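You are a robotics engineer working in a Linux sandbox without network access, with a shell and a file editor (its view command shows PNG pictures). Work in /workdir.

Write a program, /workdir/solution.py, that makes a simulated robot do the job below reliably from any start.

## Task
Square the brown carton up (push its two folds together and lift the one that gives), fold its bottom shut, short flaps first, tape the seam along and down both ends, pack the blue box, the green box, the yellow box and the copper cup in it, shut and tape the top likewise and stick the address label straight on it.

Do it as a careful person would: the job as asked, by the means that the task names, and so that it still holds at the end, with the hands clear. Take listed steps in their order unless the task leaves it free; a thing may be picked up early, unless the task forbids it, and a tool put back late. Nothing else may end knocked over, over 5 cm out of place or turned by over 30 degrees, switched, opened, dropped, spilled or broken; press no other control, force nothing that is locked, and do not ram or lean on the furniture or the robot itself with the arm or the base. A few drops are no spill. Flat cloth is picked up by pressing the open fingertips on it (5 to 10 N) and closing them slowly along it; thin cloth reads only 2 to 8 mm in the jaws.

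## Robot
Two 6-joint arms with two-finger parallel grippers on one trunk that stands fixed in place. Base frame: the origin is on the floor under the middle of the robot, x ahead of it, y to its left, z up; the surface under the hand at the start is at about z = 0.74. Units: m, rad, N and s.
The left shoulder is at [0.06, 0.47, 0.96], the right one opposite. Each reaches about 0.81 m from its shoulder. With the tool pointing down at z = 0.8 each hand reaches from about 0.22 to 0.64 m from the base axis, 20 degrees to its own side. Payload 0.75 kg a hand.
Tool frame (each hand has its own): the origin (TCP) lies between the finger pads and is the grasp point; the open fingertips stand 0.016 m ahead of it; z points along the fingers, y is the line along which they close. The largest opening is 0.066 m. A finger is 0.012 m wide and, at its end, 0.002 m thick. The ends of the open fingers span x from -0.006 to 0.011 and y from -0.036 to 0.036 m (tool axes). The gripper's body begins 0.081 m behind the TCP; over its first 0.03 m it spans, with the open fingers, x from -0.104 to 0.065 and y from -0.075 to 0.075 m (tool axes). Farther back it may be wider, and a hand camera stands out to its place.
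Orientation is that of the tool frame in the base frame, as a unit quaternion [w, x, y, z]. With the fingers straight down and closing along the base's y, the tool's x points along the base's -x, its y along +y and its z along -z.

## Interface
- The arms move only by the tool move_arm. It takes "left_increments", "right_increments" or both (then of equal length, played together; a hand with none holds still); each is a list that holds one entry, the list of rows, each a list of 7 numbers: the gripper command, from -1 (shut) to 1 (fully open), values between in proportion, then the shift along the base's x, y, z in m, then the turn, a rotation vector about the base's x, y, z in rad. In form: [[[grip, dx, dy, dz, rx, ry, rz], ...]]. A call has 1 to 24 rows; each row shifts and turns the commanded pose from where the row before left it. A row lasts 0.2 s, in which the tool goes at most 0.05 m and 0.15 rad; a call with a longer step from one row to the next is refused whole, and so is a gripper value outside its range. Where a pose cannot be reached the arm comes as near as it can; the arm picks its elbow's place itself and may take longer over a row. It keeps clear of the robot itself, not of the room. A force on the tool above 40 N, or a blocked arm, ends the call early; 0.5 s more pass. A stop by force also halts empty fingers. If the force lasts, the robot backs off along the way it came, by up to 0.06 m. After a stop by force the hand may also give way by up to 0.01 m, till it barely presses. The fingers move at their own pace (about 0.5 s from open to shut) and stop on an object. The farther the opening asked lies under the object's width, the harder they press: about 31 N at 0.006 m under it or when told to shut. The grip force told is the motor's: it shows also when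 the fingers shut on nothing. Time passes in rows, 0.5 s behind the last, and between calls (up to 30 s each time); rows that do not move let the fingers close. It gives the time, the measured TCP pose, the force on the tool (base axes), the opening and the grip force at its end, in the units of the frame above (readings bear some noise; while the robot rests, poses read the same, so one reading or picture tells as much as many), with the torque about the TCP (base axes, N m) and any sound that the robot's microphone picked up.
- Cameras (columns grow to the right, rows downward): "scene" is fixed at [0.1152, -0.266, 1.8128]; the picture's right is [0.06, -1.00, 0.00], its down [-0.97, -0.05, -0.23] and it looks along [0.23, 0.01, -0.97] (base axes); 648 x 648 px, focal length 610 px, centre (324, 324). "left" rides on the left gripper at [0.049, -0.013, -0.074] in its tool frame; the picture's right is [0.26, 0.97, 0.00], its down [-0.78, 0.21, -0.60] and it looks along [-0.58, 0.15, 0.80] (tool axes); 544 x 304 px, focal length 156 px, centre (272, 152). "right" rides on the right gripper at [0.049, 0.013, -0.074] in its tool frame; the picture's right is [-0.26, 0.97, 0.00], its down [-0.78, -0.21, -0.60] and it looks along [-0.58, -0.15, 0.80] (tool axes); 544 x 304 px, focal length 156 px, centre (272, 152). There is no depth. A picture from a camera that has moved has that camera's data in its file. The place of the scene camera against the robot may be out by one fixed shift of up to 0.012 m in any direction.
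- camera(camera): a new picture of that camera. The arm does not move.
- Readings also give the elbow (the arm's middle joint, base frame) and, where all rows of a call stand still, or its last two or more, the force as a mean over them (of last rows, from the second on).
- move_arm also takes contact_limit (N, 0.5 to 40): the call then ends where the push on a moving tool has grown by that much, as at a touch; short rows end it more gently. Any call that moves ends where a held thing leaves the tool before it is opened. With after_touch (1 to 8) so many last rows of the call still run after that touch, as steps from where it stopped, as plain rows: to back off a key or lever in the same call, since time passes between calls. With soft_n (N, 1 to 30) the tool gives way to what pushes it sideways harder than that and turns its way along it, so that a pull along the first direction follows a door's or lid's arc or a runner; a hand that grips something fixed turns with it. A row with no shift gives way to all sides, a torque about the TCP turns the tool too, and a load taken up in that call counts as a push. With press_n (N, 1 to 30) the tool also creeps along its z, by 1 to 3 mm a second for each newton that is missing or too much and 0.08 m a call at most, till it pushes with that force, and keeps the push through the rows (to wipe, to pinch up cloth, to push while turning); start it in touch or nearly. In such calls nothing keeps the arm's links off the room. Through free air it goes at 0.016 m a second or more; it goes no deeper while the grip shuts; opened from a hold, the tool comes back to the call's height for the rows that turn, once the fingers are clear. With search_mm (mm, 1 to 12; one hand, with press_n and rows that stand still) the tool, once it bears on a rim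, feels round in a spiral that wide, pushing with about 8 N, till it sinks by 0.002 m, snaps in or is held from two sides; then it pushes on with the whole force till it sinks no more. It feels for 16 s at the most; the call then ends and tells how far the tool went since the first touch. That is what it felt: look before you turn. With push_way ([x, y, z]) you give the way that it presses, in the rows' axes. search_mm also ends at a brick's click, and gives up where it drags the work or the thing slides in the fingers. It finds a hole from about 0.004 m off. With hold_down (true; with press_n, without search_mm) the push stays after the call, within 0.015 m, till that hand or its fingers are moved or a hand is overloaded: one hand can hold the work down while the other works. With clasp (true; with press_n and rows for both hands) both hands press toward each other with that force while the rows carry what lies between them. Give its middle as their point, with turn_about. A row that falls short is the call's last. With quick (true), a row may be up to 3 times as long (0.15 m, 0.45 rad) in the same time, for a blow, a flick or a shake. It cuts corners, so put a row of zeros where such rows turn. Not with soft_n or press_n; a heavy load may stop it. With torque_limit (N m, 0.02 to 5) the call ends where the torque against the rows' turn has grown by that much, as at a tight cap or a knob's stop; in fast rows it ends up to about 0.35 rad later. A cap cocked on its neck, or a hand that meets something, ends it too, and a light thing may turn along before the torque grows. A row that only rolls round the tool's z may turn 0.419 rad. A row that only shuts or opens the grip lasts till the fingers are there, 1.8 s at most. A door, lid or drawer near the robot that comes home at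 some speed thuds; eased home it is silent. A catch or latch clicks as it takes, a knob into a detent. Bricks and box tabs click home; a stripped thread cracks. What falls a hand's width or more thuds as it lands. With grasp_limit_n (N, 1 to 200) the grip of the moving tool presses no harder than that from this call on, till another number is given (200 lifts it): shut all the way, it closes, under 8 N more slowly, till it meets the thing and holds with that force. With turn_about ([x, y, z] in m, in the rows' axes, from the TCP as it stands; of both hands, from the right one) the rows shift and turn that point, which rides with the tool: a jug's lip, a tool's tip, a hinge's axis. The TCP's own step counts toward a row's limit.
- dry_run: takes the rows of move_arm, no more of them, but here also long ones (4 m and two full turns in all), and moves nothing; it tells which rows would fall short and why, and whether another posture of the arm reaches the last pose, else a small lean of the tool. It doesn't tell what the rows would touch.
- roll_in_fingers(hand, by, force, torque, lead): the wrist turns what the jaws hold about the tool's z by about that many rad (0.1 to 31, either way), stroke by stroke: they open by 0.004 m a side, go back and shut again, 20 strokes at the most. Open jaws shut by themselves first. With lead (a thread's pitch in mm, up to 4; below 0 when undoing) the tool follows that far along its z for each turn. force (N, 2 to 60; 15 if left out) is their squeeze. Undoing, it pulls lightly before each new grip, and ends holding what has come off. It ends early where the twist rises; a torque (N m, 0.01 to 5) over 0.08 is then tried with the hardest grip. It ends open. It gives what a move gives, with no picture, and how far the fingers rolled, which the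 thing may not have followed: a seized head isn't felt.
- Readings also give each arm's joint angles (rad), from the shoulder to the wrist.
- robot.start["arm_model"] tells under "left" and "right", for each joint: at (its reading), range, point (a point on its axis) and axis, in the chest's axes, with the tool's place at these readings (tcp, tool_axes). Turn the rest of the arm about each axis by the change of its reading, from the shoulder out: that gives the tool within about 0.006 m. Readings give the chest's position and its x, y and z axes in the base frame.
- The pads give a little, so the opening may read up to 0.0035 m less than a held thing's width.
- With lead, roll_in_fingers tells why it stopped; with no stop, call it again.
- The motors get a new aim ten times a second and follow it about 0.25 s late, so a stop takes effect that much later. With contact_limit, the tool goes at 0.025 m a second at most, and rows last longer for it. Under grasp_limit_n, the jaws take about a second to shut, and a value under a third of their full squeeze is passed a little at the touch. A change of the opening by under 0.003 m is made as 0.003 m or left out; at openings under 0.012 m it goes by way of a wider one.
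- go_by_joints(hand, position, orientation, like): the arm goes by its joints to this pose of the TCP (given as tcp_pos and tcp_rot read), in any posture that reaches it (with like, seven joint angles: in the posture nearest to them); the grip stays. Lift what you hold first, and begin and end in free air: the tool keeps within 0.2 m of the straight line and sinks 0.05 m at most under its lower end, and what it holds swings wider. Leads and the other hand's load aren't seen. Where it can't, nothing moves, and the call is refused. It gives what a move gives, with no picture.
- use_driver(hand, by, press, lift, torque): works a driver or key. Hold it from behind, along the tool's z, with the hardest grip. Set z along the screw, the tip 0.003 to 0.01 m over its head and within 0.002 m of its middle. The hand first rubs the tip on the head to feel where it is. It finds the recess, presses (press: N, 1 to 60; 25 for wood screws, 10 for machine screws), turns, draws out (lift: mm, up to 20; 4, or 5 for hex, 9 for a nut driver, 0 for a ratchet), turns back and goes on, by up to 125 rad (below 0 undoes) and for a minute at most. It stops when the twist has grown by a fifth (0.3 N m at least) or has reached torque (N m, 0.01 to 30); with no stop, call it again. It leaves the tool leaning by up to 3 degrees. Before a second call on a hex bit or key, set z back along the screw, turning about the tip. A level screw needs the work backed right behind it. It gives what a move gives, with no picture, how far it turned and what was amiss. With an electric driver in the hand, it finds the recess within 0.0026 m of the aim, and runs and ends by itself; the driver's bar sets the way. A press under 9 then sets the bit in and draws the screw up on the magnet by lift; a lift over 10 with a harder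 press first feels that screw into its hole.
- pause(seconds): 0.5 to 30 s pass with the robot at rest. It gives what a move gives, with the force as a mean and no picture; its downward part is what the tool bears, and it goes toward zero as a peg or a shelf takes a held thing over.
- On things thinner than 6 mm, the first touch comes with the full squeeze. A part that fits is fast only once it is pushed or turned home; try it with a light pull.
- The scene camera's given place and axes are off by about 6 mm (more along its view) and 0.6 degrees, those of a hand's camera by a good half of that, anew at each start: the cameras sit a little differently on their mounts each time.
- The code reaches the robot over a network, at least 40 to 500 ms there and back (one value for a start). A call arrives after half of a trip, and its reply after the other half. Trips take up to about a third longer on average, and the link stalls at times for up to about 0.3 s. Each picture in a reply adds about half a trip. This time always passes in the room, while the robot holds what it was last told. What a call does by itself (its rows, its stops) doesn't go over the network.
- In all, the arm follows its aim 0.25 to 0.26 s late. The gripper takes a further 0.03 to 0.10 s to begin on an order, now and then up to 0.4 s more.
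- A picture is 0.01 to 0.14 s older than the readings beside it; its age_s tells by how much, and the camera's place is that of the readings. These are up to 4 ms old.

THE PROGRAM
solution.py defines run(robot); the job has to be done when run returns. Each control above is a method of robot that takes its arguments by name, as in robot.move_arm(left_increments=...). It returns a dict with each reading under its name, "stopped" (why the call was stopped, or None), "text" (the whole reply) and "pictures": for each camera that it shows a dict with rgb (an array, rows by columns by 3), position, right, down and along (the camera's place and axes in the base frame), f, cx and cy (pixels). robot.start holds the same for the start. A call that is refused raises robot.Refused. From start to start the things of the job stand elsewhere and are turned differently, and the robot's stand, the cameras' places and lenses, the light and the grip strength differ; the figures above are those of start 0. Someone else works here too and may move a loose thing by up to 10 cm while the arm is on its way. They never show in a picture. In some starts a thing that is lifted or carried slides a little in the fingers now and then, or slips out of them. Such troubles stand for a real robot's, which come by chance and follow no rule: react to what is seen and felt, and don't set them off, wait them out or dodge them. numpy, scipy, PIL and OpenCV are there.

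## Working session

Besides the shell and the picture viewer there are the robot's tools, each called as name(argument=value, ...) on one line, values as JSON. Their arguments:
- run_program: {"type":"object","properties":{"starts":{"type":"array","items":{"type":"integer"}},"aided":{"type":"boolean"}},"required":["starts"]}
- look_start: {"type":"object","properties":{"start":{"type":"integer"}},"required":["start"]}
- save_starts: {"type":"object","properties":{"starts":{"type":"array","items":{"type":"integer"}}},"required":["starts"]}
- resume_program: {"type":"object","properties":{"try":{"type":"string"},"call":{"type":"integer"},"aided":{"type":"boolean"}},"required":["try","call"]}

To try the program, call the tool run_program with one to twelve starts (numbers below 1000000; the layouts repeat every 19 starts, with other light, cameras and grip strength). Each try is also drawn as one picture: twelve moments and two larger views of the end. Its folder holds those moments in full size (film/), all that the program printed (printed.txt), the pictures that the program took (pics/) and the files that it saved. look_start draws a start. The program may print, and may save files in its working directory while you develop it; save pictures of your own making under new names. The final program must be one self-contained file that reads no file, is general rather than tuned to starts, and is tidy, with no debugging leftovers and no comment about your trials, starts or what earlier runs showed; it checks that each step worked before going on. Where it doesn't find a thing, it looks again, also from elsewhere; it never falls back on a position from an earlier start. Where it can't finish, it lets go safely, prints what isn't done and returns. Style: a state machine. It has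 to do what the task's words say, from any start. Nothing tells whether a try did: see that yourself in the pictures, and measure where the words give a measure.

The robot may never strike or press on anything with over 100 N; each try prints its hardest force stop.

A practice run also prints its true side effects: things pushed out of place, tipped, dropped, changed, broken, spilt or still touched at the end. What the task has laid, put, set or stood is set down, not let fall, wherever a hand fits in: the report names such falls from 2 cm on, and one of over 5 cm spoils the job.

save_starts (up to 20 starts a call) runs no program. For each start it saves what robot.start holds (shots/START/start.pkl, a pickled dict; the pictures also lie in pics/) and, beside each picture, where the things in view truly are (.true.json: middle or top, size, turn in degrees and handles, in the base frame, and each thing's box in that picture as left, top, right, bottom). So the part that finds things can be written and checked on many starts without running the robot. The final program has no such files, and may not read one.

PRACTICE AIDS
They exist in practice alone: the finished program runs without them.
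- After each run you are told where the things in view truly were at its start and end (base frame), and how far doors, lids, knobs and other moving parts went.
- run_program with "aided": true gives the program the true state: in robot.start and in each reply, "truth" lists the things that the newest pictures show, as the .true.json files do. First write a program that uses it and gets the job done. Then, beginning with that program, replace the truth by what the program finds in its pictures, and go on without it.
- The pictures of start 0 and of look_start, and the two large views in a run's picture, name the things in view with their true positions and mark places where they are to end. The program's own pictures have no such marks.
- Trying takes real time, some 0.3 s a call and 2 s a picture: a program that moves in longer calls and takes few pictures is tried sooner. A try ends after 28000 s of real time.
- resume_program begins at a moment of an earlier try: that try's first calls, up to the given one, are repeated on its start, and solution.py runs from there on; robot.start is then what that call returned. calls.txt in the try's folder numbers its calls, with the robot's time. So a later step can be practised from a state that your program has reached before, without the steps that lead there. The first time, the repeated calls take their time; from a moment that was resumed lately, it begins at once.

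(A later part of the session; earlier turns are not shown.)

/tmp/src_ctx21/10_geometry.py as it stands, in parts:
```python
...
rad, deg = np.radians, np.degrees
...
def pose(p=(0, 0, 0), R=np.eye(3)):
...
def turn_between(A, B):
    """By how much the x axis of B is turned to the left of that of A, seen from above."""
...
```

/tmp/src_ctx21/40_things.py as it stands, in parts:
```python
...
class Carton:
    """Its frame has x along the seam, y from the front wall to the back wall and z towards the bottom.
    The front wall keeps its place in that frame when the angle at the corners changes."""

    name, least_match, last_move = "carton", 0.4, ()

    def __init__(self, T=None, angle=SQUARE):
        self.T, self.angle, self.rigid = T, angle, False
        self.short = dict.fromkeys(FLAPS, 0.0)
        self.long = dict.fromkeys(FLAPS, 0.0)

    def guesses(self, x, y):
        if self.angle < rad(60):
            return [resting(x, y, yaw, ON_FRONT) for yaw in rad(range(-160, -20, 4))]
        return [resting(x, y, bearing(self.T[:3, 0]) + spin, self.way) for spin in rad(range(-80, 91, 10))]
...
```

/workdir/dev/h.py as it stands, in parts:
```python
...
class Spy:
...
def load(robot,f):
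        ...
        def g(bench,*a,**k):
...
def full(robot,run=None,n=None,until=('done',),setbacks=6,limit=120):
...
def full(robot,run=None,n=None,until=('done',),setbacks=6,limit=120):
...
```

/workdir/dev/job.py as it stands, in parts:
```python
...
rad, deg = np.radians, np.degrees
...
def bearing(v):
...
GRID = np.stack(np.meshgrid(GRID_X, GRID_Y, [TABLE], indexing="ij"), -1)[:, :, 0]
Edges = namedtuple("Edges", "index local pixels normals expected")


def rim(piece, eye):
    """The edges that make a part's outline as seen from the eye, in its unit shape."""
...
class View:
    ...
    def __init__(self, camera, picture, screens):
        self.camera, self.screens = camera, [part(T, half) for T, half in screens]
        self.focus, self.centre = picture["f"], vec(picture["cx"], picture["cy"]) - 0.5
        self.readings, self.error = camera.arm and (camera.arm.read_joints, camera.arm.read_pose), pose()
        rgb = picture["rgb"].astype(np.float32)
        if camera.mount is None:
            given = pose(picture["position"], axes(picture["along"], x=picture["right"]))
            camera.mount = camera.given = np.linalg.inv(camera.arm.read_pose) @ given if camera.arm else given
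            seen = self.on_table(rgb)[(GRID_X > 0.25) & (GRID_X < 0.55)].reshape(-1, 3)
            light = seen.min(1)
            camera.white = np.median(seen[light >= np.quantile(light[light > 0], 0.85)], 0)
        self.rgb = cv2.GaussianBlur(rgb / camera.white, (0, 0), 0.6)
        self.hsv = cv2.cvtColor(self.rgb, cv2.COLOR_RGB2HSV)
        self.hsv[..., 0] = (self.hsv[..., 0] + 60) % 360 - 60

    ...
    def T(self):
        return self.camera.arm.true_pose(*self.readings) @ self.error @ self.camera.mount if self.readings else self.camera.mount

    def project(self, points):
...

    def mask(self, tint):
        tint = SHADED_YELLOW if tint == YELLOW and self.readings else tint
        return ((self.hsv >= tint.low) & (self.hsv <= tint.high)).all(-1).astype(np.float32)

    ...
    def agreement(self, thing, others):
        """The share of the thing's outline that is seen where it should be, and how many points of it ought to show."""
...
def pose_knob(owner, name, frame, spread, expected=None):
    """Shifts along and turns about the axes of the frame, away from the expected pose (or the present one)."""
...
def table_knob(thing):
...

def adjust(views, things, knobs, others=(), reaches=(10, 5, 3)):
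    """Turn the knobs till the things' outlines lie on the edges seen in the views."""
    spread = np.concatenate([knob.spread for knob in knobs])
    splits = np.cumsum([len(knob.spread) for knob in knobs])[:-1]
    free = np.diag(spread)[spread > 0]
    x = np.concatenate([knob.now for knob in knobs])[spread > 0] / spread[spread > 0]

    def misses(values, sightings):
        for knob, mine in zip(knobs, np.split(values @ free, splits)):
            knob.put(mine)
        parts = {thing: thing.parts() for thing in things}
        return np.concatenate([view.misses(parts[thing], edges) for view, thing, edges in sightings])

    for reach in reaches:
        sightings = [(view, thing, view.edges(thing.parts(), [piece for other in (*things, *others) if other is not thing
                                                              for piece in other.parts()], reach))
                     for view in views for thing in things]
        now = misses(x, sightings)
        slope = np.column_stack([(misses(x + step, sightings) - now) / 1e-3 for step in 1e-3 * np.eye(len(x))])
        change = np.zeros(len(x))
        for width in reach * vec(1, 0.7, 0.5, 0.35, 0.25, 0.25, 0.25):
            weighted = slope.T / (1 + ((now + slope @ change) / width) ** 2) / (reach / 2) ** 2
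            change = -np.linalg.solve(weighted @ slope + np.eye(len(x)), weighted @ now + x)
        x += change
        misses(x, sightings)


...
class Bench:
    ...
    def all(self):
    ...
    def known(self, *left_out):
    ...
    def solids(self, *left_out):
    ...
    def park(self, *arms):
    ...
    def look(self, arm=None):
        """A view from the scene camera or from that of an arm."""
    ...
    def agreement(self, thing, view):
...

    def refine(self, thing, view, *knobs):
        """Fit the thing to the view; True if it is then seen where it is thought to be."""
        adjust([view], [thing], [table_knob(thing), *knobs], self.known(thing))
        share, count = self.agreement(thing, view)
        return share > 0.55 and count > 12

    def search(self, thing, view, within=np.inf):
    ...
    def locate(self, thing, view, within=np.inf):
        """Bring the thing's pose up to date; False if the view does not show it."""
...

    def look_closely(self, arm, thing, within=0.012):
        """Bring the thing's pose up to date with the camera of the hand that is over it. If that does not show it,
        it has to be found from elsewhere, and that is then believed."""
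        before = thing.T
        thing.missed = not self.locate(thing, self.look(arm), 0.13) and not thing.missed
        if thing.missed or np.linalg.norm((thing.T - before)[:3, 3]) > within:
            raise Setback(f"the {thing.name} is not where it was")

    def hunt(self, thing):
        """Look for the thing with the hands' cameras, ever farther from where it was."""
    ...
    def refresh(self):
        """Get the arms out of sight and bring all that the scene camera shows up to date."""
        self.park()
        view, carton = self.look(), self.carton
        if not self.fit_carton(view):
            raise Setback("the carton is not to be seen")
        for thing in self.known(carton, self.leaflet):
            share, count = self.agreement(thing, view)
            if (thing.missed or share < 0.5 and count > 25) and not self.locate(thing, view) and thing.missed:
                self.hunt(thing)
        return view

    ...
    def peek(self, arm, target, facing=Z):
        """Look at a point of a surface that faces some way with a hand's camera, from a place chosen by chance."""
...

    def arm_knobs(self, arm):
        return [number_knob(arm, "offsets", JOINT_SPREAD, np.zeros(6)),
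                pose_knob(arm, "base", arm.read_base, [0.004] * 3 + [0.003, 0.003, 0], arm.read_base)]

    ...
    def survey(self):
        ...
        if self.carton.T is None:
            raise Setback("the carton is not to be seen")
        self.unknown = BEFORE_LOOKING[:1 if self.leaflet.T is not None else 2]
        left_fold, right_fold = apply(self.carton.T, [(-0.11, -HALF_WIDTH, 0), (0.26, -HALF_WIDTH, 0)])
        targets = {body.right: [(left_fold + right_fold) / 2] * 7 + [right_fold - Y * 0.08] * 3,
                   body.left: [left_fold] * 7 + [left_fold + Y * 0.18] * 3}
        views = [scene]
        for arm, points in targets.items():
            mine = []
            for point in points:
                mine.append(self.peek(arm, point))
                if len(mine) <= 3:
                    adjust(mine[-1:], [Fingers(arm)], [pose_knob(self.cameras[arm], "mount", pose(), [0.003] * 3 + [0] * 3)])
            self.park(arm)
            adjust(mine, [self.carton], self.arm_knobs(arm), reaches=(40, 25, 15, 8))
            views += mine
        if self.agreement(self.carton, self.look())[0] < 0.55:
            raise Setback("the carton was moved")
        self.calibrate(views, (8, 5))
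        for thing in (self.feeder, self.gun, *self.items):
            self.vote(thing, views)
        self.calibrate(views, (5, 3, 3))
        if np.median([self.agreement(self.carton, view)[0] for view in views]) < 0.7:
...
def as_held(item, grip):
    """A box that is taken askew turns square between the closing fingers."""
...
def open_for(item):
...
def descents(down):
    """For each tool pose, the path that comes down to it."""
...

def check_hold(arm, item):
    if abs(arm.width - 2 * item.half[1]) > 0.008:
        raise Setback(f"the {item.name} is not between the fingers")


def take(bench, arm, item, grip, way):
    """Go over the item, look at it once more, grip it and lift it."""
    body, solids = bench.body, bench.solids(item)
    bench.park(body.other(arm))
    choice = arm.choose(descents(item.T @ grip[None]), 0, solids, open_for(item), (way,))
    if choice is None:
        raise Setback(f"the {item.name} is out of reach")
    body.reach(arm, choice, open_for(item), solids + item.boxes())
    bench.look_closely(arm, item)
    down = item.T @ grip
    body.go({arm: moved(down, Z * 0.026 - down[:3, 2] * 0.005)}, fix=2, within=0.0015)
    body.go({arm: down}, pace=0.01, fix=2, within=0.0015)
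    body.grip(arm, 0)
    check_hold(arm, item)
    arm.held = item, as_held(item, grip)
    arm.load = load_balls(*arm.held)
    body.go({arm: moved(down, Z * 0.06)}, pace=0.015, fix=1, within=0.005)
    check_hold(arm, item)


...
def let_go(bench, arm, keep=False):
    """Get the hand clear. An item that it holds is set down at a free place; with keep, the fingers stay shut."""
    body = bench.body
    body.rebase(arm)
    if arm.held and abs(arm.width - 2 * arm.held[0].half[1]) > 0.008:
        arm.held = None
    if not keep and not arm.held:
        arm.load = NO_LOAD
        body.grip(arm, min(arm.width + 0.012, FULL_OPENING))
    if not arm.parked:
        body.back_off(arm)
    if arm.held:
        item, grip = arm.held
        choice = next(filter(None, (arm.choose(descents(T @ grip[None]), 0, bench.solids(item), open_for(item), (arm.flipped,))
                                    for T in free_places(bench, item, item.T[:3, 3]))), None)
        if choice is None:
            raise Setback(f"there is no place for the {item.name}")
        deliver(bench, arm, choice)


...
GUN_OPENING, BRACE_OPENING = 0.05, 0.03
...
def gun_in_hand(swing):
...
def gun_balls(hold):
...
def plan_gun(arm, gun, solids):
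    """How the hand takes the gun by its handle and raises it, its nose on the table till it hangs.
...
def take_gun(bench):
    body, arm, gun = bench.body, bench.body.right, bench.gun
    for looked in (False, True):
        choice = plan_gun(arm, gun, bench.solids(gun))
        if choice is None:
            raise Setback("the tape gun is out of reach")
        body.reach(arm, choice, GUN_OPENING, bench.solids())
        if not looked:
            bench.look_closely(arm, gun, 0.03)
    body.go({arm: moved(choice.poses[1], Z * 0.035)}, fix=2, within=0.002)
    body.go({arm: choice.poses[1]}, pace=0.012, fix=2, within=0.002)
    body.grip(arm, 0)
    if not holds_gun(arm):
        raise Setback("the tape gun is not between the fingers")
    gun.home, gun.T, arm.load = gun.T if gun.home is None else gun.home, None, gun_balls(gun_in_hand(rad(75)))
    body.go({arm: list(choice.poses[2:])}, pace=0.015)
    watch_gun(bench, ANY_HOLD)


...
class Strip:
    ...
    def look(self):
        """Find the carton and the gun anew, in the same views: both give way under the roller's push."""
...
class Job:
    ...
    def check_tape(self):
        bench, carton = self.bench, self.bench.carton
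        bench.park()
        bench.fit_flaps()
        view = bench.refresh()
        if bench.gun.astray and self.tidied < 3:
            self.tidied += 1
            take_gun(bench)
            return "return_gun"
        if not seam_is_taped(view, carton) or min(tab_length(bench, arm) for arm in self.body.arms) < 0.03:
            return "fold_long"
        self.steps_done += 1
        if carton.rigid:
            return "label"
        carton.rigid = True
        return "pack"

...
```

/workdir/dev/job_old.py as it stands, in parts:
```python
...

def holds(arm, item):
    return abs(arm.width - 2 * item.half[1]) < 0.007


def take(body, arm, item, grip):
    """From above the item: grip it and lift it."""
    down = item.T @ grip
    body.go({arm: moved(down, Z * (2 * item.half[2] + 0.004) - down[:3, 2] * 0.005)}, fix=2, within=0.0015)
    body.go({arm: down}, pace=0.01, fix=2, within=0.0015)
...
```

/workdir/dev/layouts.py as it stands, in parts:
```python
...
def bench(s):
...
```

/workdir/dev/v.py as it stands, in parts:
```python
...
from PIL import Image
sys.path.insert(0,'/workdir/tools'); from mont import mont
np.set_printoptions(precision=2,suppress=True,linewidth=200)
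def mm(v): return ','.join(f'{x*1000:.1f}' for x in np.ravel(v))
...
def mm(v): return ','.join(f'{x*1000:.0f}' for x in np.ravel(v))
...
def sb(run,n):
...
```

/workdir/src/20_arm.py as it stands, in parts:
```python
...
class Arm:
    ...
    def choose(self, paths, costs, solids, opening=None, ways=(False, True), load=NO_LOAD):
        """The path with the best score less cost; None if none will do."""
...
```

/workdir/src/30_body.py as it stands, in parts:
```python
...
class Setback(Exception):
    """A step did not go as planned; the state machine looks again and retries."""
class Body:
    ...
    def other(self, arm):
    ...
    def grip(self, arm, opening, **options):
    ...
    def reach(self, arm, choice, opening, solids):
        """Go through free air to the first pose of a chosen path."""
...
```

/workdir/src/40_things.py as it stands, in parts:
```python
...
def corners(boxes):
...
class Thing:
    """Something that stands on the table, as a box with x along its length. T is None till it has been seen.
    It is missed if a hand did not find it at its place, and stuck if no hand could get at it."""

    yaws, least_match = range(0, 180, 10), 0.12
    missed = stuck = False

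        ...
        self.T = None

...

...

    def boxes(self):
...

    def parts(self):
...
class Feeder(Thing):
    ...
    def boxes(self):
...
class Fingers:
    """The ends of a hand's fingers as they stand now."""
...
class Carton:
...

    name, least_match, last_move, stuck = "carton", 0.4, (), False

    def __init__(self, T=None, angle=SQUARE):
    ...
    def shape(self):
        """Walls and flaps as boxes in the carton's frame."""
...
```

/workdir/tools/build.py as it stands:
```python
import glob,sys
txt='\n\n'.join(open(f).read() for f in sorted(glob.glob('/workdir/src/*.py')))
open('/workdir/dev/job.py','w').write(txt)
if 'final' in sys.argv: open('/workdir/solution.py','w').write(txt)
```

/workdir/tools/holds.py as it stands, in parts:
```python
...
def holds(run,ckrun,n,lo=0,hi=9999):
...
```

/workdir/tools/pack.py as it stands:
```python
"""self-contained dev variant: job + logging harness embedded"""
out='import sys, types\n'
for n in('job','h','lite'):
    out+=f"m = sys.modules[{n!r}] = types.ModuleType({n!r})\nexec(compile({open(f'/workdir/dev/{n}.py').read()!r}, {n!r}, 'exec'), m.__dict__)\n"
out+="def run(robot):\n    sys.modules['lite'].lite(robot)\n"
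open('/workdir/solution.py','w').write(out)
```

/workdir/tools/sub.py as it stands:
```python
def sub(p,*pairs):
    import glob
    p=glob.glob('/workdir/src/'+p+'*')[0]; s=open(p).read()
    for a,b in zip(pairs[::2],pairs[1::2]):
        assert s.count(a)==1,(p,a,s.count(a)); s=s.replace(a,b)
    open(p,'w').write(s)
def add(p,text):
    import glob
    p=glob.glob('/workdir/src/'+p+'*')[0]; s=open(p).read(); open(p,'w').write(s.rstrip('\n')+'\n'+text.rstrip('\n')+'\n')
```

View /tmp/m.png

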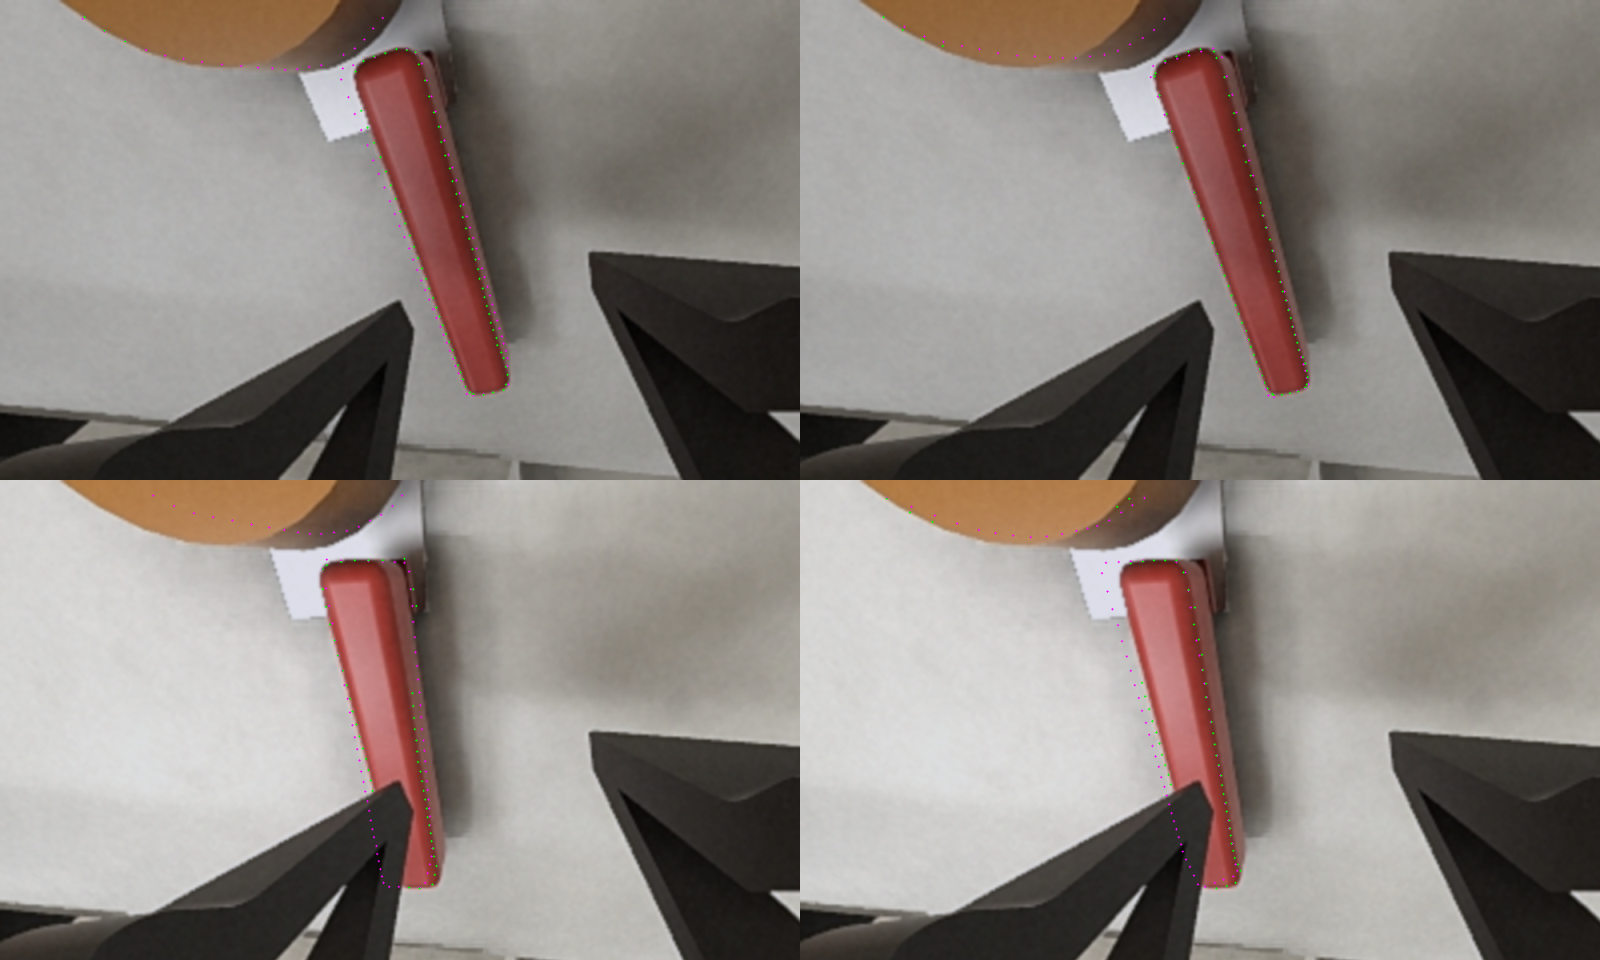

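```bash
cd /workdir && cat > /tmp/e3.py <<'EOF'
import sys; sys.path.insert(0,'/workdir/tools')
from sub import *
sub('45', '''        self.readings, self.error = camera.arm and (camera.arm.read_joints, camera.arm.read_pose), pose()
''', '''        self.readings = camera.arm and (camera.arm.read_joints, camera.arm.read_pose)
''', ''' @ self.error @ self.camera.mount''', ''' @ self.camera.mount''', '''        self.rgb = cv2.GaussianBlur(rgb / camera.white, (0, 0), 0.6)
        self.hsv = cv2.cvtColor(self.rgb, cv2.COLOR_RGB2HSV)
''', '''        self.set_colours(cv2.GaussianBlur(rgb / camera.white, (0, 0), 0.6))

    def set_colours(self, rgb):
        self.rgb = np.float32(rgb)
        self.hsv = cv2.cvtColor(self.rgb, cv2.COLOR_RGB2HSV)
''', '''    def mask(self, tint):
''', '''    def takes_in(self, thing):
        pixels = self.project(corners(thing.boxes()))
        return ((pixels > 0) & (pixels < self.rgb.shape[1::-1])).all()

    def mask(self, tint):
''', '''Edges = namedtuple("Edges", "index local pixels normals expected")
''', '''Edges = namedtuple("Edges", "index local pixels normals expected")
# How far (px) from where it is expected an edge is sought, in the rounds of a fit.
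NEAR, WIDE = (10, 5, 3), (40, 25, 15, 10, 5, 3, 3)
''', 'others=(), reaches=(10, 5, 3)):', 'others=(), reaches=NEAR):')
sub('40', '''    name, least_match, last_move, stuck = "carton", 0.4, (), False
''', '''    name, least_match, last_move = "carton", 0.4, ()
    missed = stuck = False
''', '''    It is missed if a hand did not find it at its place, and stuck if no hand could get at it."""''',
'''    It is missed from when a hand does not find it at its place till one grips it, and stuck if no hand could get at it."""''')
sub('50', '''    def refine(self, thing, view, *knobs):
        """Fit the thing to the view; True if it is then seen where it is thought to be."""
        adjust([view], [thing], [table_knob(thing), *knobs], self.known(thing))
        share, count = self.agreement(thing, view)
        return share > 0.55 and count > 12
''', '''    def refine(self, thing, view, *knobs):
        """Fit the thing to the view; True if it is then seen where it is thought to be. One that is missed may have fallen over."""
        adjust([view], [thing], [table_knob(thing), *knobs], self.known(thing), WIDE if thing.missed and view.readings else NEAR)
        share, count = self.agreement(thing, view)
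        return share > (0.35 if thing.missed else 0.55) and count > 12
''', '''    def look_closely(self, arm, thing, within=0.012):
        """Bring the thing's pose up to date with the camera of the hand that is over it. If that does not show it,
        it has to be found from elsewhere, and that is then believed."""
        before = thing.T
        thing.missed = not self.locate(thing, self.look(arm), 0.13) and not thing.missed
        if thing.missed or np.linalg.norm((thing.T - before)[:3, 3]) > within:
            raise Setback(f"the {thing.name} is not where it was")
''', '''    def approach(self, arm, thing, plan, opening):
        """Bring the hand over the thing, the way that plan() chooses, till its camera finds the thing under it.
        If that does not show it, it has to be found from elsewhere, and that is then believed."""
        for _ in range(4):
            choice, before = plan(), thing.T
            if choice is None:
                break
            self.body.reach(arm, choice, opening, self.solids())
            if not self.locate(thing, self.look(arm), 0.13) and not thing.missed:
                break
            if np.linalg.norm((thing.T - before)[:3, 3]) < 0.012 and abs(turn_between(thing.T, before)) < (np.inf if thing.round else 0.2):
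                return
        thing.missed = True
        raise Setback(f"the {thing.name} is not where the hand can get at it")
''', '''            if (thing.missed or share < 0.5 and count > 25) and not self.locate(thing, view) and thing.missed:
                self.hunt(thing)
''', '''            found = (thing.missed or share < 0.5 and count > 25) and self.locate(thing, view)
            if thing.missed and not (found and view.takes_in(thing)):
                self.hunt(thing)
''', '''            mine = []
            for point in points:
                mine.append(self.peek(arm, point))
                if len(mine) <= 3:
                    adjust(mine[-1:], [Fingers(arm)], [pose_knob(self.cameras[arm], "mount", pose(), [0.003] * 3 + [0] * 3)])
            self.park(arm)
''', '''            mine = [self.peek(arm, point) for point in points]
            self.find_fingers(arm, mine)
            self.park(arm)
''', '''    def arm_knobs(self, arm):
''', '''    def find_fingers(self, arm, views):
        """Learn where the hand's camera sits from the fingers, which alone stay dark through its views."""
        blend = copy.copy(views[-1])
        blend.set_colours(np.quantile([view.rgb for view in views], 0.8, axis=0))
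        adjust([blend], [Fingers(arm)], [pose_knob(self.cameras[arm], "mount", pose(), [0.006] * 3 + [0] * 3)], reaches=WIDE)

    def arm_knobs(self, arm):
''')
sub('55', '''def check_hold(arm, item):
    if abs(arm.width - 2 * item.half[1]) > 0.008:
''', '''def holds(arm, item):
    """It may have been taken upright or lying on its side."""
    return 2 * item.half[2] - 0.008 < arm.width < 2 * item.half[1] + 0.008


def check_hold(arm, item):
    if not holds(arm, item):
''', '''    body, solids = bench.body, bench.solids(item)
    bench.park(body.other(arm))
    choice = arm.choose(descents(item.T @ grip[None]), 0, solids, open_for(item), (way,))
    if choice is None:
        raise Setback(f"the {item.name} is out of reach")
    body.reach(arm, choice, open_for(item), solids + item.boxes())
    bench.look_closely(arm, item)
''', '''    body, solids, opening = bench.body, bench.solids(item), open_for(item)
    bench.park(body.other(arm))
    bench.approach(arm, item, lambda: arm.choose(descents(item.T @ grip[None]), 0, solids, opening, (way,)), opening)
''', '''    arm.held = item, as_held(item, grip)
''', '''    arm.held, item.missed = (item, as_held(item, grip)), False
''', '''    if arm.held and abs(arm.width - 2 * arm.held[0].half[1]) > 0.008:
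''', '''    if arm.held and not holds(arm, arm.held[0]):
''')
sub('65', '''    for looked in (False, True):
        choice = plan_gun(arm, gun, bench.solids(gun))
        if choice is None:
            raise Setback("the tape gun is out of reach")
        body.reach(arm, choice, GUN_OPENING, bench.solids())
        if not looked:
            bench.look_closely(arm, gun, 0.03)
''', '''    bench.approach(arm, gun, lambda: plan_gun(arm, gun, bench.solids(gun)), GUN_OPENING)
    choice = plan_gun(arm, gun, bench.solids(gun))
    if choice is None:
        raise Setback("the tape gun is out of reach")
    body.reach(arm, choice, GUN_OPENING, bench.solids())
''', '''    gun.home, gun.T, arm.load = gun.T if gun.home is None else gun.home, None, gun_balls(gun_in_hand(rad(75)))
''', '''    gun.home, gun.T, gun.missed = gun.T if gun.home is None else gun.home, None, False
    arm.load = gun_balls(gun_in_hand(rad(75)))
''')
EOF
python3 /tmp/e3.py && python3 tools/build.py && grep -n "def turn_between" -A4 src/10_geometry.py; grep -n "def guesses" -A3 src/40_things.py | head -5
```

```text
82:def turn_between(A, B):
83-    """By how much the x axis of B is turned to the left of that of A, seen from above."""
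84-    return wrap(bearing(B[:3, 0]) - bearing(A[:3, 0]))
85-
86-
52:    def guesses(self, x, y):
53-        """The poses that a search for it tries at a place."""
54-        return [self.at(x, y, yaw) for yaw in rad(self.yaws)]
55-
--
```

```bash
cd /workdir && cat > /tmp/e4.py <<'EOF'
import sys; sys.path.insert(0,'/workdir/tools')
from sub import *
sub('90', '''        self.steps_done += 1
        if carton.rigid:
''', '''        self.steps_done, bench.gun.missed = self.steps_done + 1, False
        if carton.rigid:
''')
EOF
python3 /tmp/e4.py && python3 tools/build.py && cat > /tmp/d11.py <<'EOF'
from v import *
import glob,re
def L(run,name): return pickle.load(open(glob.glob(f'/workdir/runs/{run}*/ck_{name}.pkl')[0],'rb'))
for s in(202,209,201):
    j,_,truth,views=L(f'179_start{s}','views'); w=j.bench
    for a in j.body.arms:
        mine=[v for v in views if v.camera.arm is a]; c=w.cameras[a]; c.mount=c.given; a.read_joints,a.read_pose=mine[-1].readings; a.width=.066
        w.find_fingers(a,mine); print(s,a.side,mm((c.mount-c.given)[:3,3]))
ns=sorted(int(re.findall(r'sb(\d+)',f)[0]) for f in glob.glob('/workdir/runs/178_start200/ck_sb*'))
for n in ns[1:8]:
    j,_,_,last=sb('178_start200',n); w=j.bench; g=w.gun; v,Ts,c=last[-1]; g.T=Ts['tape gun']; g.missed=True
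    print(n,w.locate(g,v,.13),mm(g.T[:2,3]),'%.0f'%deg(bearing(g.T[:3,0])),last[0][0].takes_in(g))
ns=sorted(int(re.findall(r'sb(\d+)',f)[0]) for f in glob.glob('/workdir/runs/178_start210/ck_sb*'))
for n in ns[1:8]:
    j,_,_,last=sb('178_start210',n); w=j.bench; g=w.items[0]; v,Ts,c=last[-1]; g.T=Ts[g.name]; g.missed=True
    print(n,mm(g.T[:2,3]),w.locate(g,v,.13),mm(g.T[:2,3]),np.round(w.agreement(g,v),2),'w',mm([j.body.right.width]))
EOF
tools/py /tmp/d11.py; cat > solution.py <<'EOF'
import sys; sys.path.insert(0,'/workdir/dev')
from h import *
def run(robot): full(robot,'178_start200',464,until=('tape',))
EOF
```

```text
202 left -3,1,-1
202 right -12,0,7
209 left 4,-1,-5
209 right -4,1,-3
201 left 0,4,-2
201 right -3,-5,-2
502 True 411,-536 21 False
539 True 412,-535 17 False
581 True 412,-536 17 False
618 True 419,-535 13 False
658 True 419,-535 13 False
693 True 427,-536 9 False
756 True 430,-546 5 False
1024 280,-44 True 279,-36 [ 0.39 38.  ] w 66
1048 280,-44 True 284,-44 [ 0.51 45.  ] w 38
1070 279,-50 False 279,-50 [ 0.22 51.  ] w 66
1096 279,-50 False 279,-50 [ 0.24 45.  ] w 37
1118 265,-53 False 265,-53 [ 0.24 49.  ] w 66
1145 265,-53 False 265,-53 [ 0.2 50. ] w 4
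```

resume_program(try="178_start200", call=464, aided=true)

```text
start 200: the program ran to its end; ended at 714 s after 48 calls; force stops 0; side effects: spares carton back bottom is still touched; spares carton front bottom is still touched; spares tape gun is still touched; picture: runs/180_start200/film.png
truly, at the start (base frame, m): brown carton middle [0.37, -0.125, 0.742], turned -90.0 degrees; blue box middle [0.52, 0.035, 0.756], turned -175.0 degrees; brown carton inside top [0.325, -0.125, 0.818], turned -90.0 degrees; green box middle [0.258, 0.043, 0.754], turned -105.0 degrees; yellow box middle [0.422, 0.041, 0.752], turned 67.0 degrees; copper cup middle [0.274, 0.194, 0.761], turned -23.0 degrees; address label middle [0.47, 0.185, 0.815], turned -90.0 degrees; brown carton left wall middle [0.37, -0.09, 0.748], turned to 2.0 degrees (shut 90.0, open 0.0); brown carton left top flap middle [0.455, -0.09, 0.748], turned to 0.0 degrees (shut 90.0, open 0.0); brown carton front top flap middle [0.459, -0.125, 0.742], turned to 0.0 degrees (shut 90.0, open 0.0); brown carton back wall middle [0.37, -0.275, 0.751], turned to 178.0 degrees (shut 90.0, open 0.0); brown carton left bottom flap middle [0.285, -0.09, 0.748], turned to 0.0 degrees (shut 90.0, open 0.0); brown carton front bottom flap middle [0.281, -0.125, 0.742], turned to 0.0 degrees (shut 90.0, open 0.0); brown carton back top flap middle [0.459, -0.275, 0.751], turned to 0.0 degrees (shut 90.0, open 0.0); brown carton back bottom flap middle [0.281, -0.275, 0.751], turned to 0.0 degrees (shut 90.0, open 0.0); label feeder middle [0.496, 0.185, 0.777], turned -90.0 degrees
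truly, at the end (base frame, m): brown carton middle [0.307, -0.246, 0.866], turned -40.0 degrees; blue box middle [0.507, 0.348, 0.756], turned -57.0 degrees; brown carton inside top [0.357, -0.187, 0.911], turned -40.0 degrees; green box middle [0.338, 0.278, 0.754], turned -60.0 degrees; yellow box middle [0.41, 0.328, 0.752], turned 121.0 degrees; copper cup middle [0.274, 0.194, 0.761], turned -23.0 degrees; address label middle [0.47, 0.185, 0.815], turned -90.0 degrees; brown carton left bottom flap middle [0.301, -0.14, 0.913], turned to 90.0 degrees (shut 90.0, open 0.0); brown carton left wall middle [0.272, -0.115, 0.866], turned to 89.7 degrees (shut 90.0, open 0.0); brown carton front bottom flap middle [0.332, -0.217, 0.917], turned to 90.3 degrees (shut 90.0, open 0.0); brown carton back bottom flap middle [0.382, -0.158, 0.917], turned to 90.3 degrees (shut 90.0, open 0.0); red tape gun middle [0.44, -0.525, 0.955], turned 25.0 degrees; brown carton back wall middle [0.407, -0.129, 0.866], turned to 90.3 degrees (shut 90.0, open 0.0); brown carton right bottom flap middle [0.413, -0.235, 0.913], turned to 90.0 degrees (shut 90.0, open 0.0); brown carton left top flap middle [0.272, -0.115, 0.781], turned to 0.0 degrees (shut 90.0, open 0.0); brown carton front top flap middle [0.307, -0.246, 0.778], turned to 0.0 degrees (shut 90.0, open 0.0)
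truly, parts that move: brown carton left wall turns from 90 (shut) to 0 (open) degrees: 2 at the start, 2 to 135 on the way, 89.7 at the end; brown carton left top flap turns from 90 (shut) to 0 (open) degrees: 0 at the start, 0 to 0 on the way, 0 at the end; brown carton front top flap turns from 90 (shut) to 0 (open) degrees: 0 at the start, -0.6 to 10.4 on the way, 0 at the end; brown carton back wall turns from 90 (shut) to 0 (open) degrees: 178 at the start, 45 to 178 on the way, 90.3 at the end; brown carton left bottom flap turns from 90 (shut) to 0 (open) degrees: 0 at the start, 0 to 151.5 on the way, 90 at the end; brown carton front bottom flap turns from 90 (shut) to 0 (open) degrees: 0 at the start, -1.6 to 90.3 on the way, 90.3 at the end; brown carton back top flap turns from 90 (shut) to 0 (open) degrees: 0 at the start, -0.6 to 4.8 on the way, 2.6 at the end; brown carton back bottom flap turns from 90 (shut) to 0 (open) degrees: 0 at the start, -8.7 to 90.3 on the way, 90.3 at the end
```

```bash
cd /workdir; d=$(ls -d runs/*_start200 | tail -1); echo $d; cut -c1-200 $d/log.txt
```

```text
runs/180_start200
464 check_tape
    477 seen C(351,-190) y-41 r0 a90/90 s90,90,0,0 l90,90,-3,2 [kb53 fb53 lb88 rb88] err cart(-4,-1;-1)
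   tape 0 scene ...........................
477 fold_long
    484 seen C(351,-190) y-41 r0 a90/90 s90,90,0,0 l90,90,-5,2 [kb53 fb53 lb88 rb88] err cart(-4,-1;-1)
498 fetch_gun
511 END tape cart(-4,-1;-1) labe(-0,-2;-1) blue(1,2;-3) gree(2,0;0) yell(2,-2;-1) copp(-0,0;32)
512  address(470,185,815)y-90t0 blue(507,348,756)y-57t0 copper(274,194,761)y-23t0 green(338,278,754)y-60t0 yellow(410,328,752)y121t0
real 33 s
```

```bash
cd /workdir && python3 tools/build.py && python3 tools/pack.py
```

```text
(no output)
```

run_program(starts=[212,213,214,215,216,217,218,219,220,221,222,223], aided=false)

```text
start 212: the program ran to its end; ended at 3478 s after 2003 calls; force stops 0; side effects: none; picture: runs/181_start212/film.png
truly, at the start (base frame, m): brown carton middle [0.371, -0.148, 0.742], turned -79.0 degrees; blue box middle [0.496, 0.051, 0.756], turned -140.0 degrees; brown carton inside top [0.327, -0.157, 0.818], turned -79.0 degrees; green box middle [0.275, 0.03, 0.754], turned 141.0 degrees; yellow box middle [0.396, 0.179, 0.752], turned -1.0 degrees; copper cup middle [0.271, 0.133, 0.761], turned -138.0 degrees; address label middle [0.504, 0.215, 0.815], turned -77.0 degrees; brown carton back wall middle [0.4, -0.295, 0.751], turned to 178.0 degrees (shut 90.0, open 0.0); brown carton back bottom flap middle [0.313, -0.313, 0.751], turned to 0.0 degrees (shut 90.0, open 0.0); brown carton front bottom flap middle [0.283, -0.166, 0.742], turned to 0.0 degrees (shut 90.0, open 0.0); brown carton left wall middle [0.364, -0.114, 0.748], turned to 2.0 degrees (shut 90.0, open 0.0); brown carton left bottom flap middle [0.28, -0.13, 0.748], turned to 0.0 degrees (shut 90.0, open 0.0); brown carton back top flap middle [0.487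, -0.278, 0.751], turned to 0.0 degrees (shut 90.0, open 0.0); brown carton front top flap middle [0.458, -0.131, 0.742], turned to 0.0 degrees (shut 90.0, open 0.0); brown carton left top flap middle [0.447, -0.097, 0.748], turned to 0.0 degrees (shut 90.0, open 0.0); red tape gun middle [0.428, -0.515, 0.769], turned 18.0 degrees
truly, at the end (base frame, m): brown carton middle [0.3, -0.212, 0.866], turned -41.0 degrees; blue box middle [0.334, 0.28, 0.756], turned -180.0 degrees; brown carton inside top [0.35, -0.154, 0.911], turned -41.0 degrees; green box middle [0.43, 0.351, 0.754], turned 122.0 degrees; yellow box middle [0.396, 0.179, 0.752], turned -1.0 degrees; copper cup middle [0.271, 0.133, 0.761], turned -138.0 degrees; address label middle [0.504, 0.215, 0.815], turned -77.0 degrees; brown carton front bottom flap middle [0.32, -0.189, 0.94], turned to 53.3 degrees (shut 90.0, open 0.0); red tape gun middle [0.432, -0.515, 0.769], turned 17.0 degrees
truly, parts that move: brown carton back wall turns from 90 (shut) to 0 (open) degrees: 178 at the start, 45 to 178 on the way, 91.8 at the end; brown carton back bottom flap turns from 90 (shut) to 0 (open) degrees: 0 at the start, -5.6 to 90.3 on the way, 53.3 at the end; brown carton front bottom flap turns from 90 (shut) to 0 (open) degrees: 0 at the start, -1.4 to 90.3 on the way, 53.3 at the end; brown carton left wall turns from 90 (shut) to 0 (open) degrees: 2 at the start, 2 to 135 on the way, 88.2 at the end; brown carton left bottom flap turns from 90 (shut) to 0 (open) degrees: 0 at the start, 0 to 151.1 on the way, 89 at the end; brown carton back top flap turns from 90 (shut) to 0 (open) degrees: 0 at the start, -2.5 to 5.1 on the way, 4.3 at the end; brown carton front top flap turns from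 90 (shut) to 0 (open) degrees: 0 at the start, -3.1 to 10.6 on the way, -0.5 at the end; brown carton left top flap turns from 90 (shut) to 0 (open) degrees: 0 at the start, 0 to 0 on the way, 0 at the end
tape: 'View' object has no attribute 'error'
tape: 'View' object has no attribute 'error'
tape: 'View' object has no attribute 'error'
tape: 'View' object has no attribute 'error'
tape: 'View' object has no attribute 'error'
tape: 'View' object has no attribute 'error'
tape: 'View' object has no attribute 'error'
tape: 'View' object has no attribute 'error'
tape: 'View' object has no attribute 'error'
tape: 'View' object has no attribute 'error'
tape: 'View' object has no attribute 'error'
tape: 'View' object has no attribute 'error'
tape: 'View' object has no attribute 'error'
tape: 'View' object has no attribute 'error'
tape: 'View' object has no attribute 'error'
tape: 'View' object has no attribute 'error'
tape: 'View' object has no attribute 'error'
tape: 'View' object has no attribute 'error'
tape: 'View' object has no attribute 'error'
Not done: fold and tape the bottom; pack the carton; fold and tape the top; stick the label on; put the tape gun back

start 213: the program ran to its end; ended at 3017 s after 2035 calls; force stops 0; side effects: none; picture: runs/181_start213/film.png
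truly, at the start (base frame, m): brown carton middle [0.329, -0.165, 0.742], turned -85.0 degrees; blue box middle [0.546, -0.085, 0.756], turned -82.0 degrees; brown carton inside top [0.285, -0.169, 0.818], turned -85.0 degrees; green box middle [0.438, 0.057, 0.754], turned 76.0 degrees; yellow box middle [0.325, 0.272, 0.752], turned 68.0 degrees; copper cup middle [0.283, 0.028, 0.761], turned -85.0 degrees; address label middle [0.563, 0.154, 0.815], turned -69.0 degrees; brown carton left top flap middle [0.411, -0.123, 0.748], turned to 0.0 degrees (shut 90.0, open 0.0); brown carton left wall middle [0.326, -0.13, 0.748], turned to 2.0 degrees (shut 90.0, open 0.0); brown carton front top flap middle [0.418, -0.158, 0.742], turned to 0.0 degrees (shut 90.0, open 0.0); brown carton back wall middle [0.342, -0.315, 0.751], turned to 178.0 degrees (shut 90.0, open 0.0); brown carton back top flap middle [0.43, -0.307, 0.751], turned to 0.0 degrees (shut 90.0, open 0.0); brown carton left bottom flap middle [0.242, -0.137, 0.748], turned to 0.0 degrees (shut 90.0, open 0.0); brown carton front bottom flap middle [0.241, -0.173, 0.742], turned to 0.0 degrees (shut 90.0, open 0.0); label feeder middle [0.587, 0.163, 0.777], turned -69.0 degrees; brown carton back bottom flap middle [0.253, -0.322, 0.751], turned to 0.0 degrees (shut 90.0, open 0.0)
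truly, at the end (base frame, m): brown carton middle [0.305, -0.209, 0.866], turned -39.0 degrees; blue box middle [0.392, 0.179, 0.756], turned -180.0 degrees; brown carton inside top [0.354, -0.15, 0.911], turned -39.0 degrees; green box middle [0.415, 0.275, 0.754], turned 90.0 degrees; yellow box middle [0.325, 0.272, 0.752], turned 68.0 degrees; copper cup middle [0.274, 0.183, 0.761], turned -107.0 degrees; address label middle [0.563, 0.154, 0.815], turned -69.0 degrees; brown carton front bottom flap middle [0.324, -0.186, 0.94], turned to 53.3 degrees (shut 90.0, open 0.0); red tape gun middle [0.412, -0.456, 0.769], turned 15.0 degrees
truly, parts that move: brown carton left top flap turns from 90 (shut) to 0 (open) degrees: 0 at the start, 0 to 0 on the way, -0 at the end; brown carton left wall turns from 90 (shut) to 0 (open) degrees: 2 at the start, 2 to 135 on the way, 89.4 at the end; brown carton front top flap turns from 90 (shut) to 0 (open) degrees: 0 at the start, -3.5 to 8.9 on the way, -0.5 at the end; brown carton back wall turns from 90 (shut) to 0 (open) degrees: 178 at the start, 45 to 178 on the way, 90.6 at the end; brown carton back top flap turns from 90 (shut) to 0 (open) degrees: 0 at the start, -1.4 to 1.4 on the way, -0.3 at the end; brown carton left bottom flap turns from 90 (shut) to 0 (open) degrees: 0 at the start, 0 to 151.2 on the way, 87.6 at the end; brown carton front bottom flap turns from 90 (shut) to 0 (open) degrees: 0 at the start, 0 to 90.3 on the way, 53.3 at the end; brown carton back bottom flap turns from 90 (shut) to 0 (open) degrees: 0 at the start, -5.1 to 90.3 on the way, 53.3 at the end
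tape: 'View' object has no attribute 'error'
tape: 'View' object has no attribute 'error'
tape: 'View' object has no attribute 'error'
tape: 'View' object has no attribute 'error'
tape: 'View' object has no attribute 'error'
tape: 'View' object has no attribute 'error'
tape: 'View' object has no attribute 'error'
tape: 'View' object has no attribute 'error'
tape: 'View' object has no attribute 'error'
fetch_gun: a move was stopped
tape: 'View' object has no attribute 'error'
tape: 'View' object has no attribute 'error'
tape: 'View' object has no attribute 'error'
tape: 'View' object has no attribute 'error'
tape: 'View' object has no attribute 'error'
tape: 'View' object has no attribute 'error'
tape: 'View' object has no attribute 'error'
tape: 'View' object has no attribute 'error'
tape: 'View' object has no attribute 'error'
tape: 'View' object has no attribute 'error'
Not done: fold and tape the bottom; pack the carton; fold and tape the top; stick the label on; put the tape gun back

start 214: the program ran to its end; ended at 2987 s after 1931 calls; force stops 0; side effects: none; picture: runs/181_start214/film.png
truly, at the start (base frame, m): brown carton middle [0.388, -0.102, 0.742], turned -83.0 degrees; blue box middle [0.302, 0.337, 0.756], turned -96.0 degrees; brown carton inside top [0.343, -0.107, 0.818], turned -83.0 degrees; green box middle [0.367, 0.07, 0.754], turned 172.0 degrees; yellow box middle [0.415, 0.248, 0.752], turned -93.0 degrees; copper cup middle [0.297, 0.196, 0.761], turned -71.0 degrees; address label middle [0.52, 0.185, 0.815], turned -56.0 degrees; brown carton left bottom flap middle [0.299, -0.078, 0.748], turned to 0.0 degrees (shut 90.0, open 0.0); brown carton front bottom flap middle [0.299, -0.113, 0.742],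 turned to 0.0 degrees (shut 90.0, open 0.0); brown carton left wall middle [0.383, -0.067, 0.748], turned to 2.0 degrees (shut 90.0, open 0.0); brown carton back bottom flap middle [0.319, -0.262, 0.751], turned to 0.0 degrees (shut 90.0, open 0.0); brown carton back wall middle [0.407, -0.25, 0.751], turned to 178.0 degrees (shut 90.0, open 0.0); brown carton left top flap middle [0.467, -0.056, 0.748], turned to 0.0 degrees (shut 90.0, open 0.0); brown carton front top flap middle [0.476, -0.09, 0.742], turned to 0.0 degrees (shut 90.0, open 0.0); brown carton back top flap middle [0.495, -0.239, 0.751], turned to 0.0 degrees (shut 90.0, open 0.0); label feeder middle [0.541, 0.199, 0.777], turned -56.0 degrees
truly, at the end (base frame, m): brown carton middle [0.3, -0.256, 0.866], turned -40.0 degrees; blue box middle [0.302, 0.337, 0.756], turned -96.0 degrees; brown carton inside top [0.35, -0.197, 0.911], turned -40.0 degrees; green box middle [0.507, 0.348, 0.754], turned 180.0 degrees; yellow box middle [0.415, 0.248, 0.752], turned -93.0 degrees; copper cup middle [0.408, 0.349, 0.761], turned -81.0 degrees; address label middle [0.52, 0.185, 0.815], turned -56.0 degrees; brown carton front bottom flap middle [0.32, -0.232, 0.94], turned to 53.3 degrees (shut 90.0, open 0.0); red tape gun middle [0.35, -0.442, 0.769], turned 22.0 degrees; brown carton right bottom flap middle [0.408, -0.246, 0.914], turned to 88.4 degrees (shut 90.0, open 0.0)
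truly, parts that move: brown carton left bottom flap turns from 90 (shut) to 0 (open) degrees: 0 at the start, 0 to 151.7 on the way, 88.4 at the end; brown carton front bottom flap turns from 90 (shut) to 0 (open) degrees: 0 at the start, -2 to 90.3 on the way, 53.3 at the end; brown carton left wall turns from 90 (shut) to 0 (open) degrees: 2 at the start, 2 to 135 on the way, 88.3 at the end; brown carton back bottom flap turns from 90 (shut) to 0 (open) degrees: 0 at the start, -5.7 to 90.3 on the way, 53.3 at the end; brown carton back wall turns from 90 (shut) to 0 (open) degrees: 178 at the start, 45 to 178 on the way, 91.7 at the end; brown carton left top flap turns from 90 (shut) to 0 (open) degrees: 0 at the start, 0 to 0 on the way, -0 at the end; brown carton front top flap turns from 90 (shut) to 0 (open) degrees: 0 at the start, -2.2 to 6.1 on the way, -0.8 at the end; brown carton back top flap turns from 90 (shut) to 0 (open) degrees: 0 at the start, 0 to 4.2 on the way, 4.1 at the end
tape: 'View' object has no attribute 'error'
tape: 'View' object has no attribute 'error'
tape: 'View' object has no attribute 'error'
tape: 'View' object has no attribute 'error'
tape: 'View' object has no attribute 'error'
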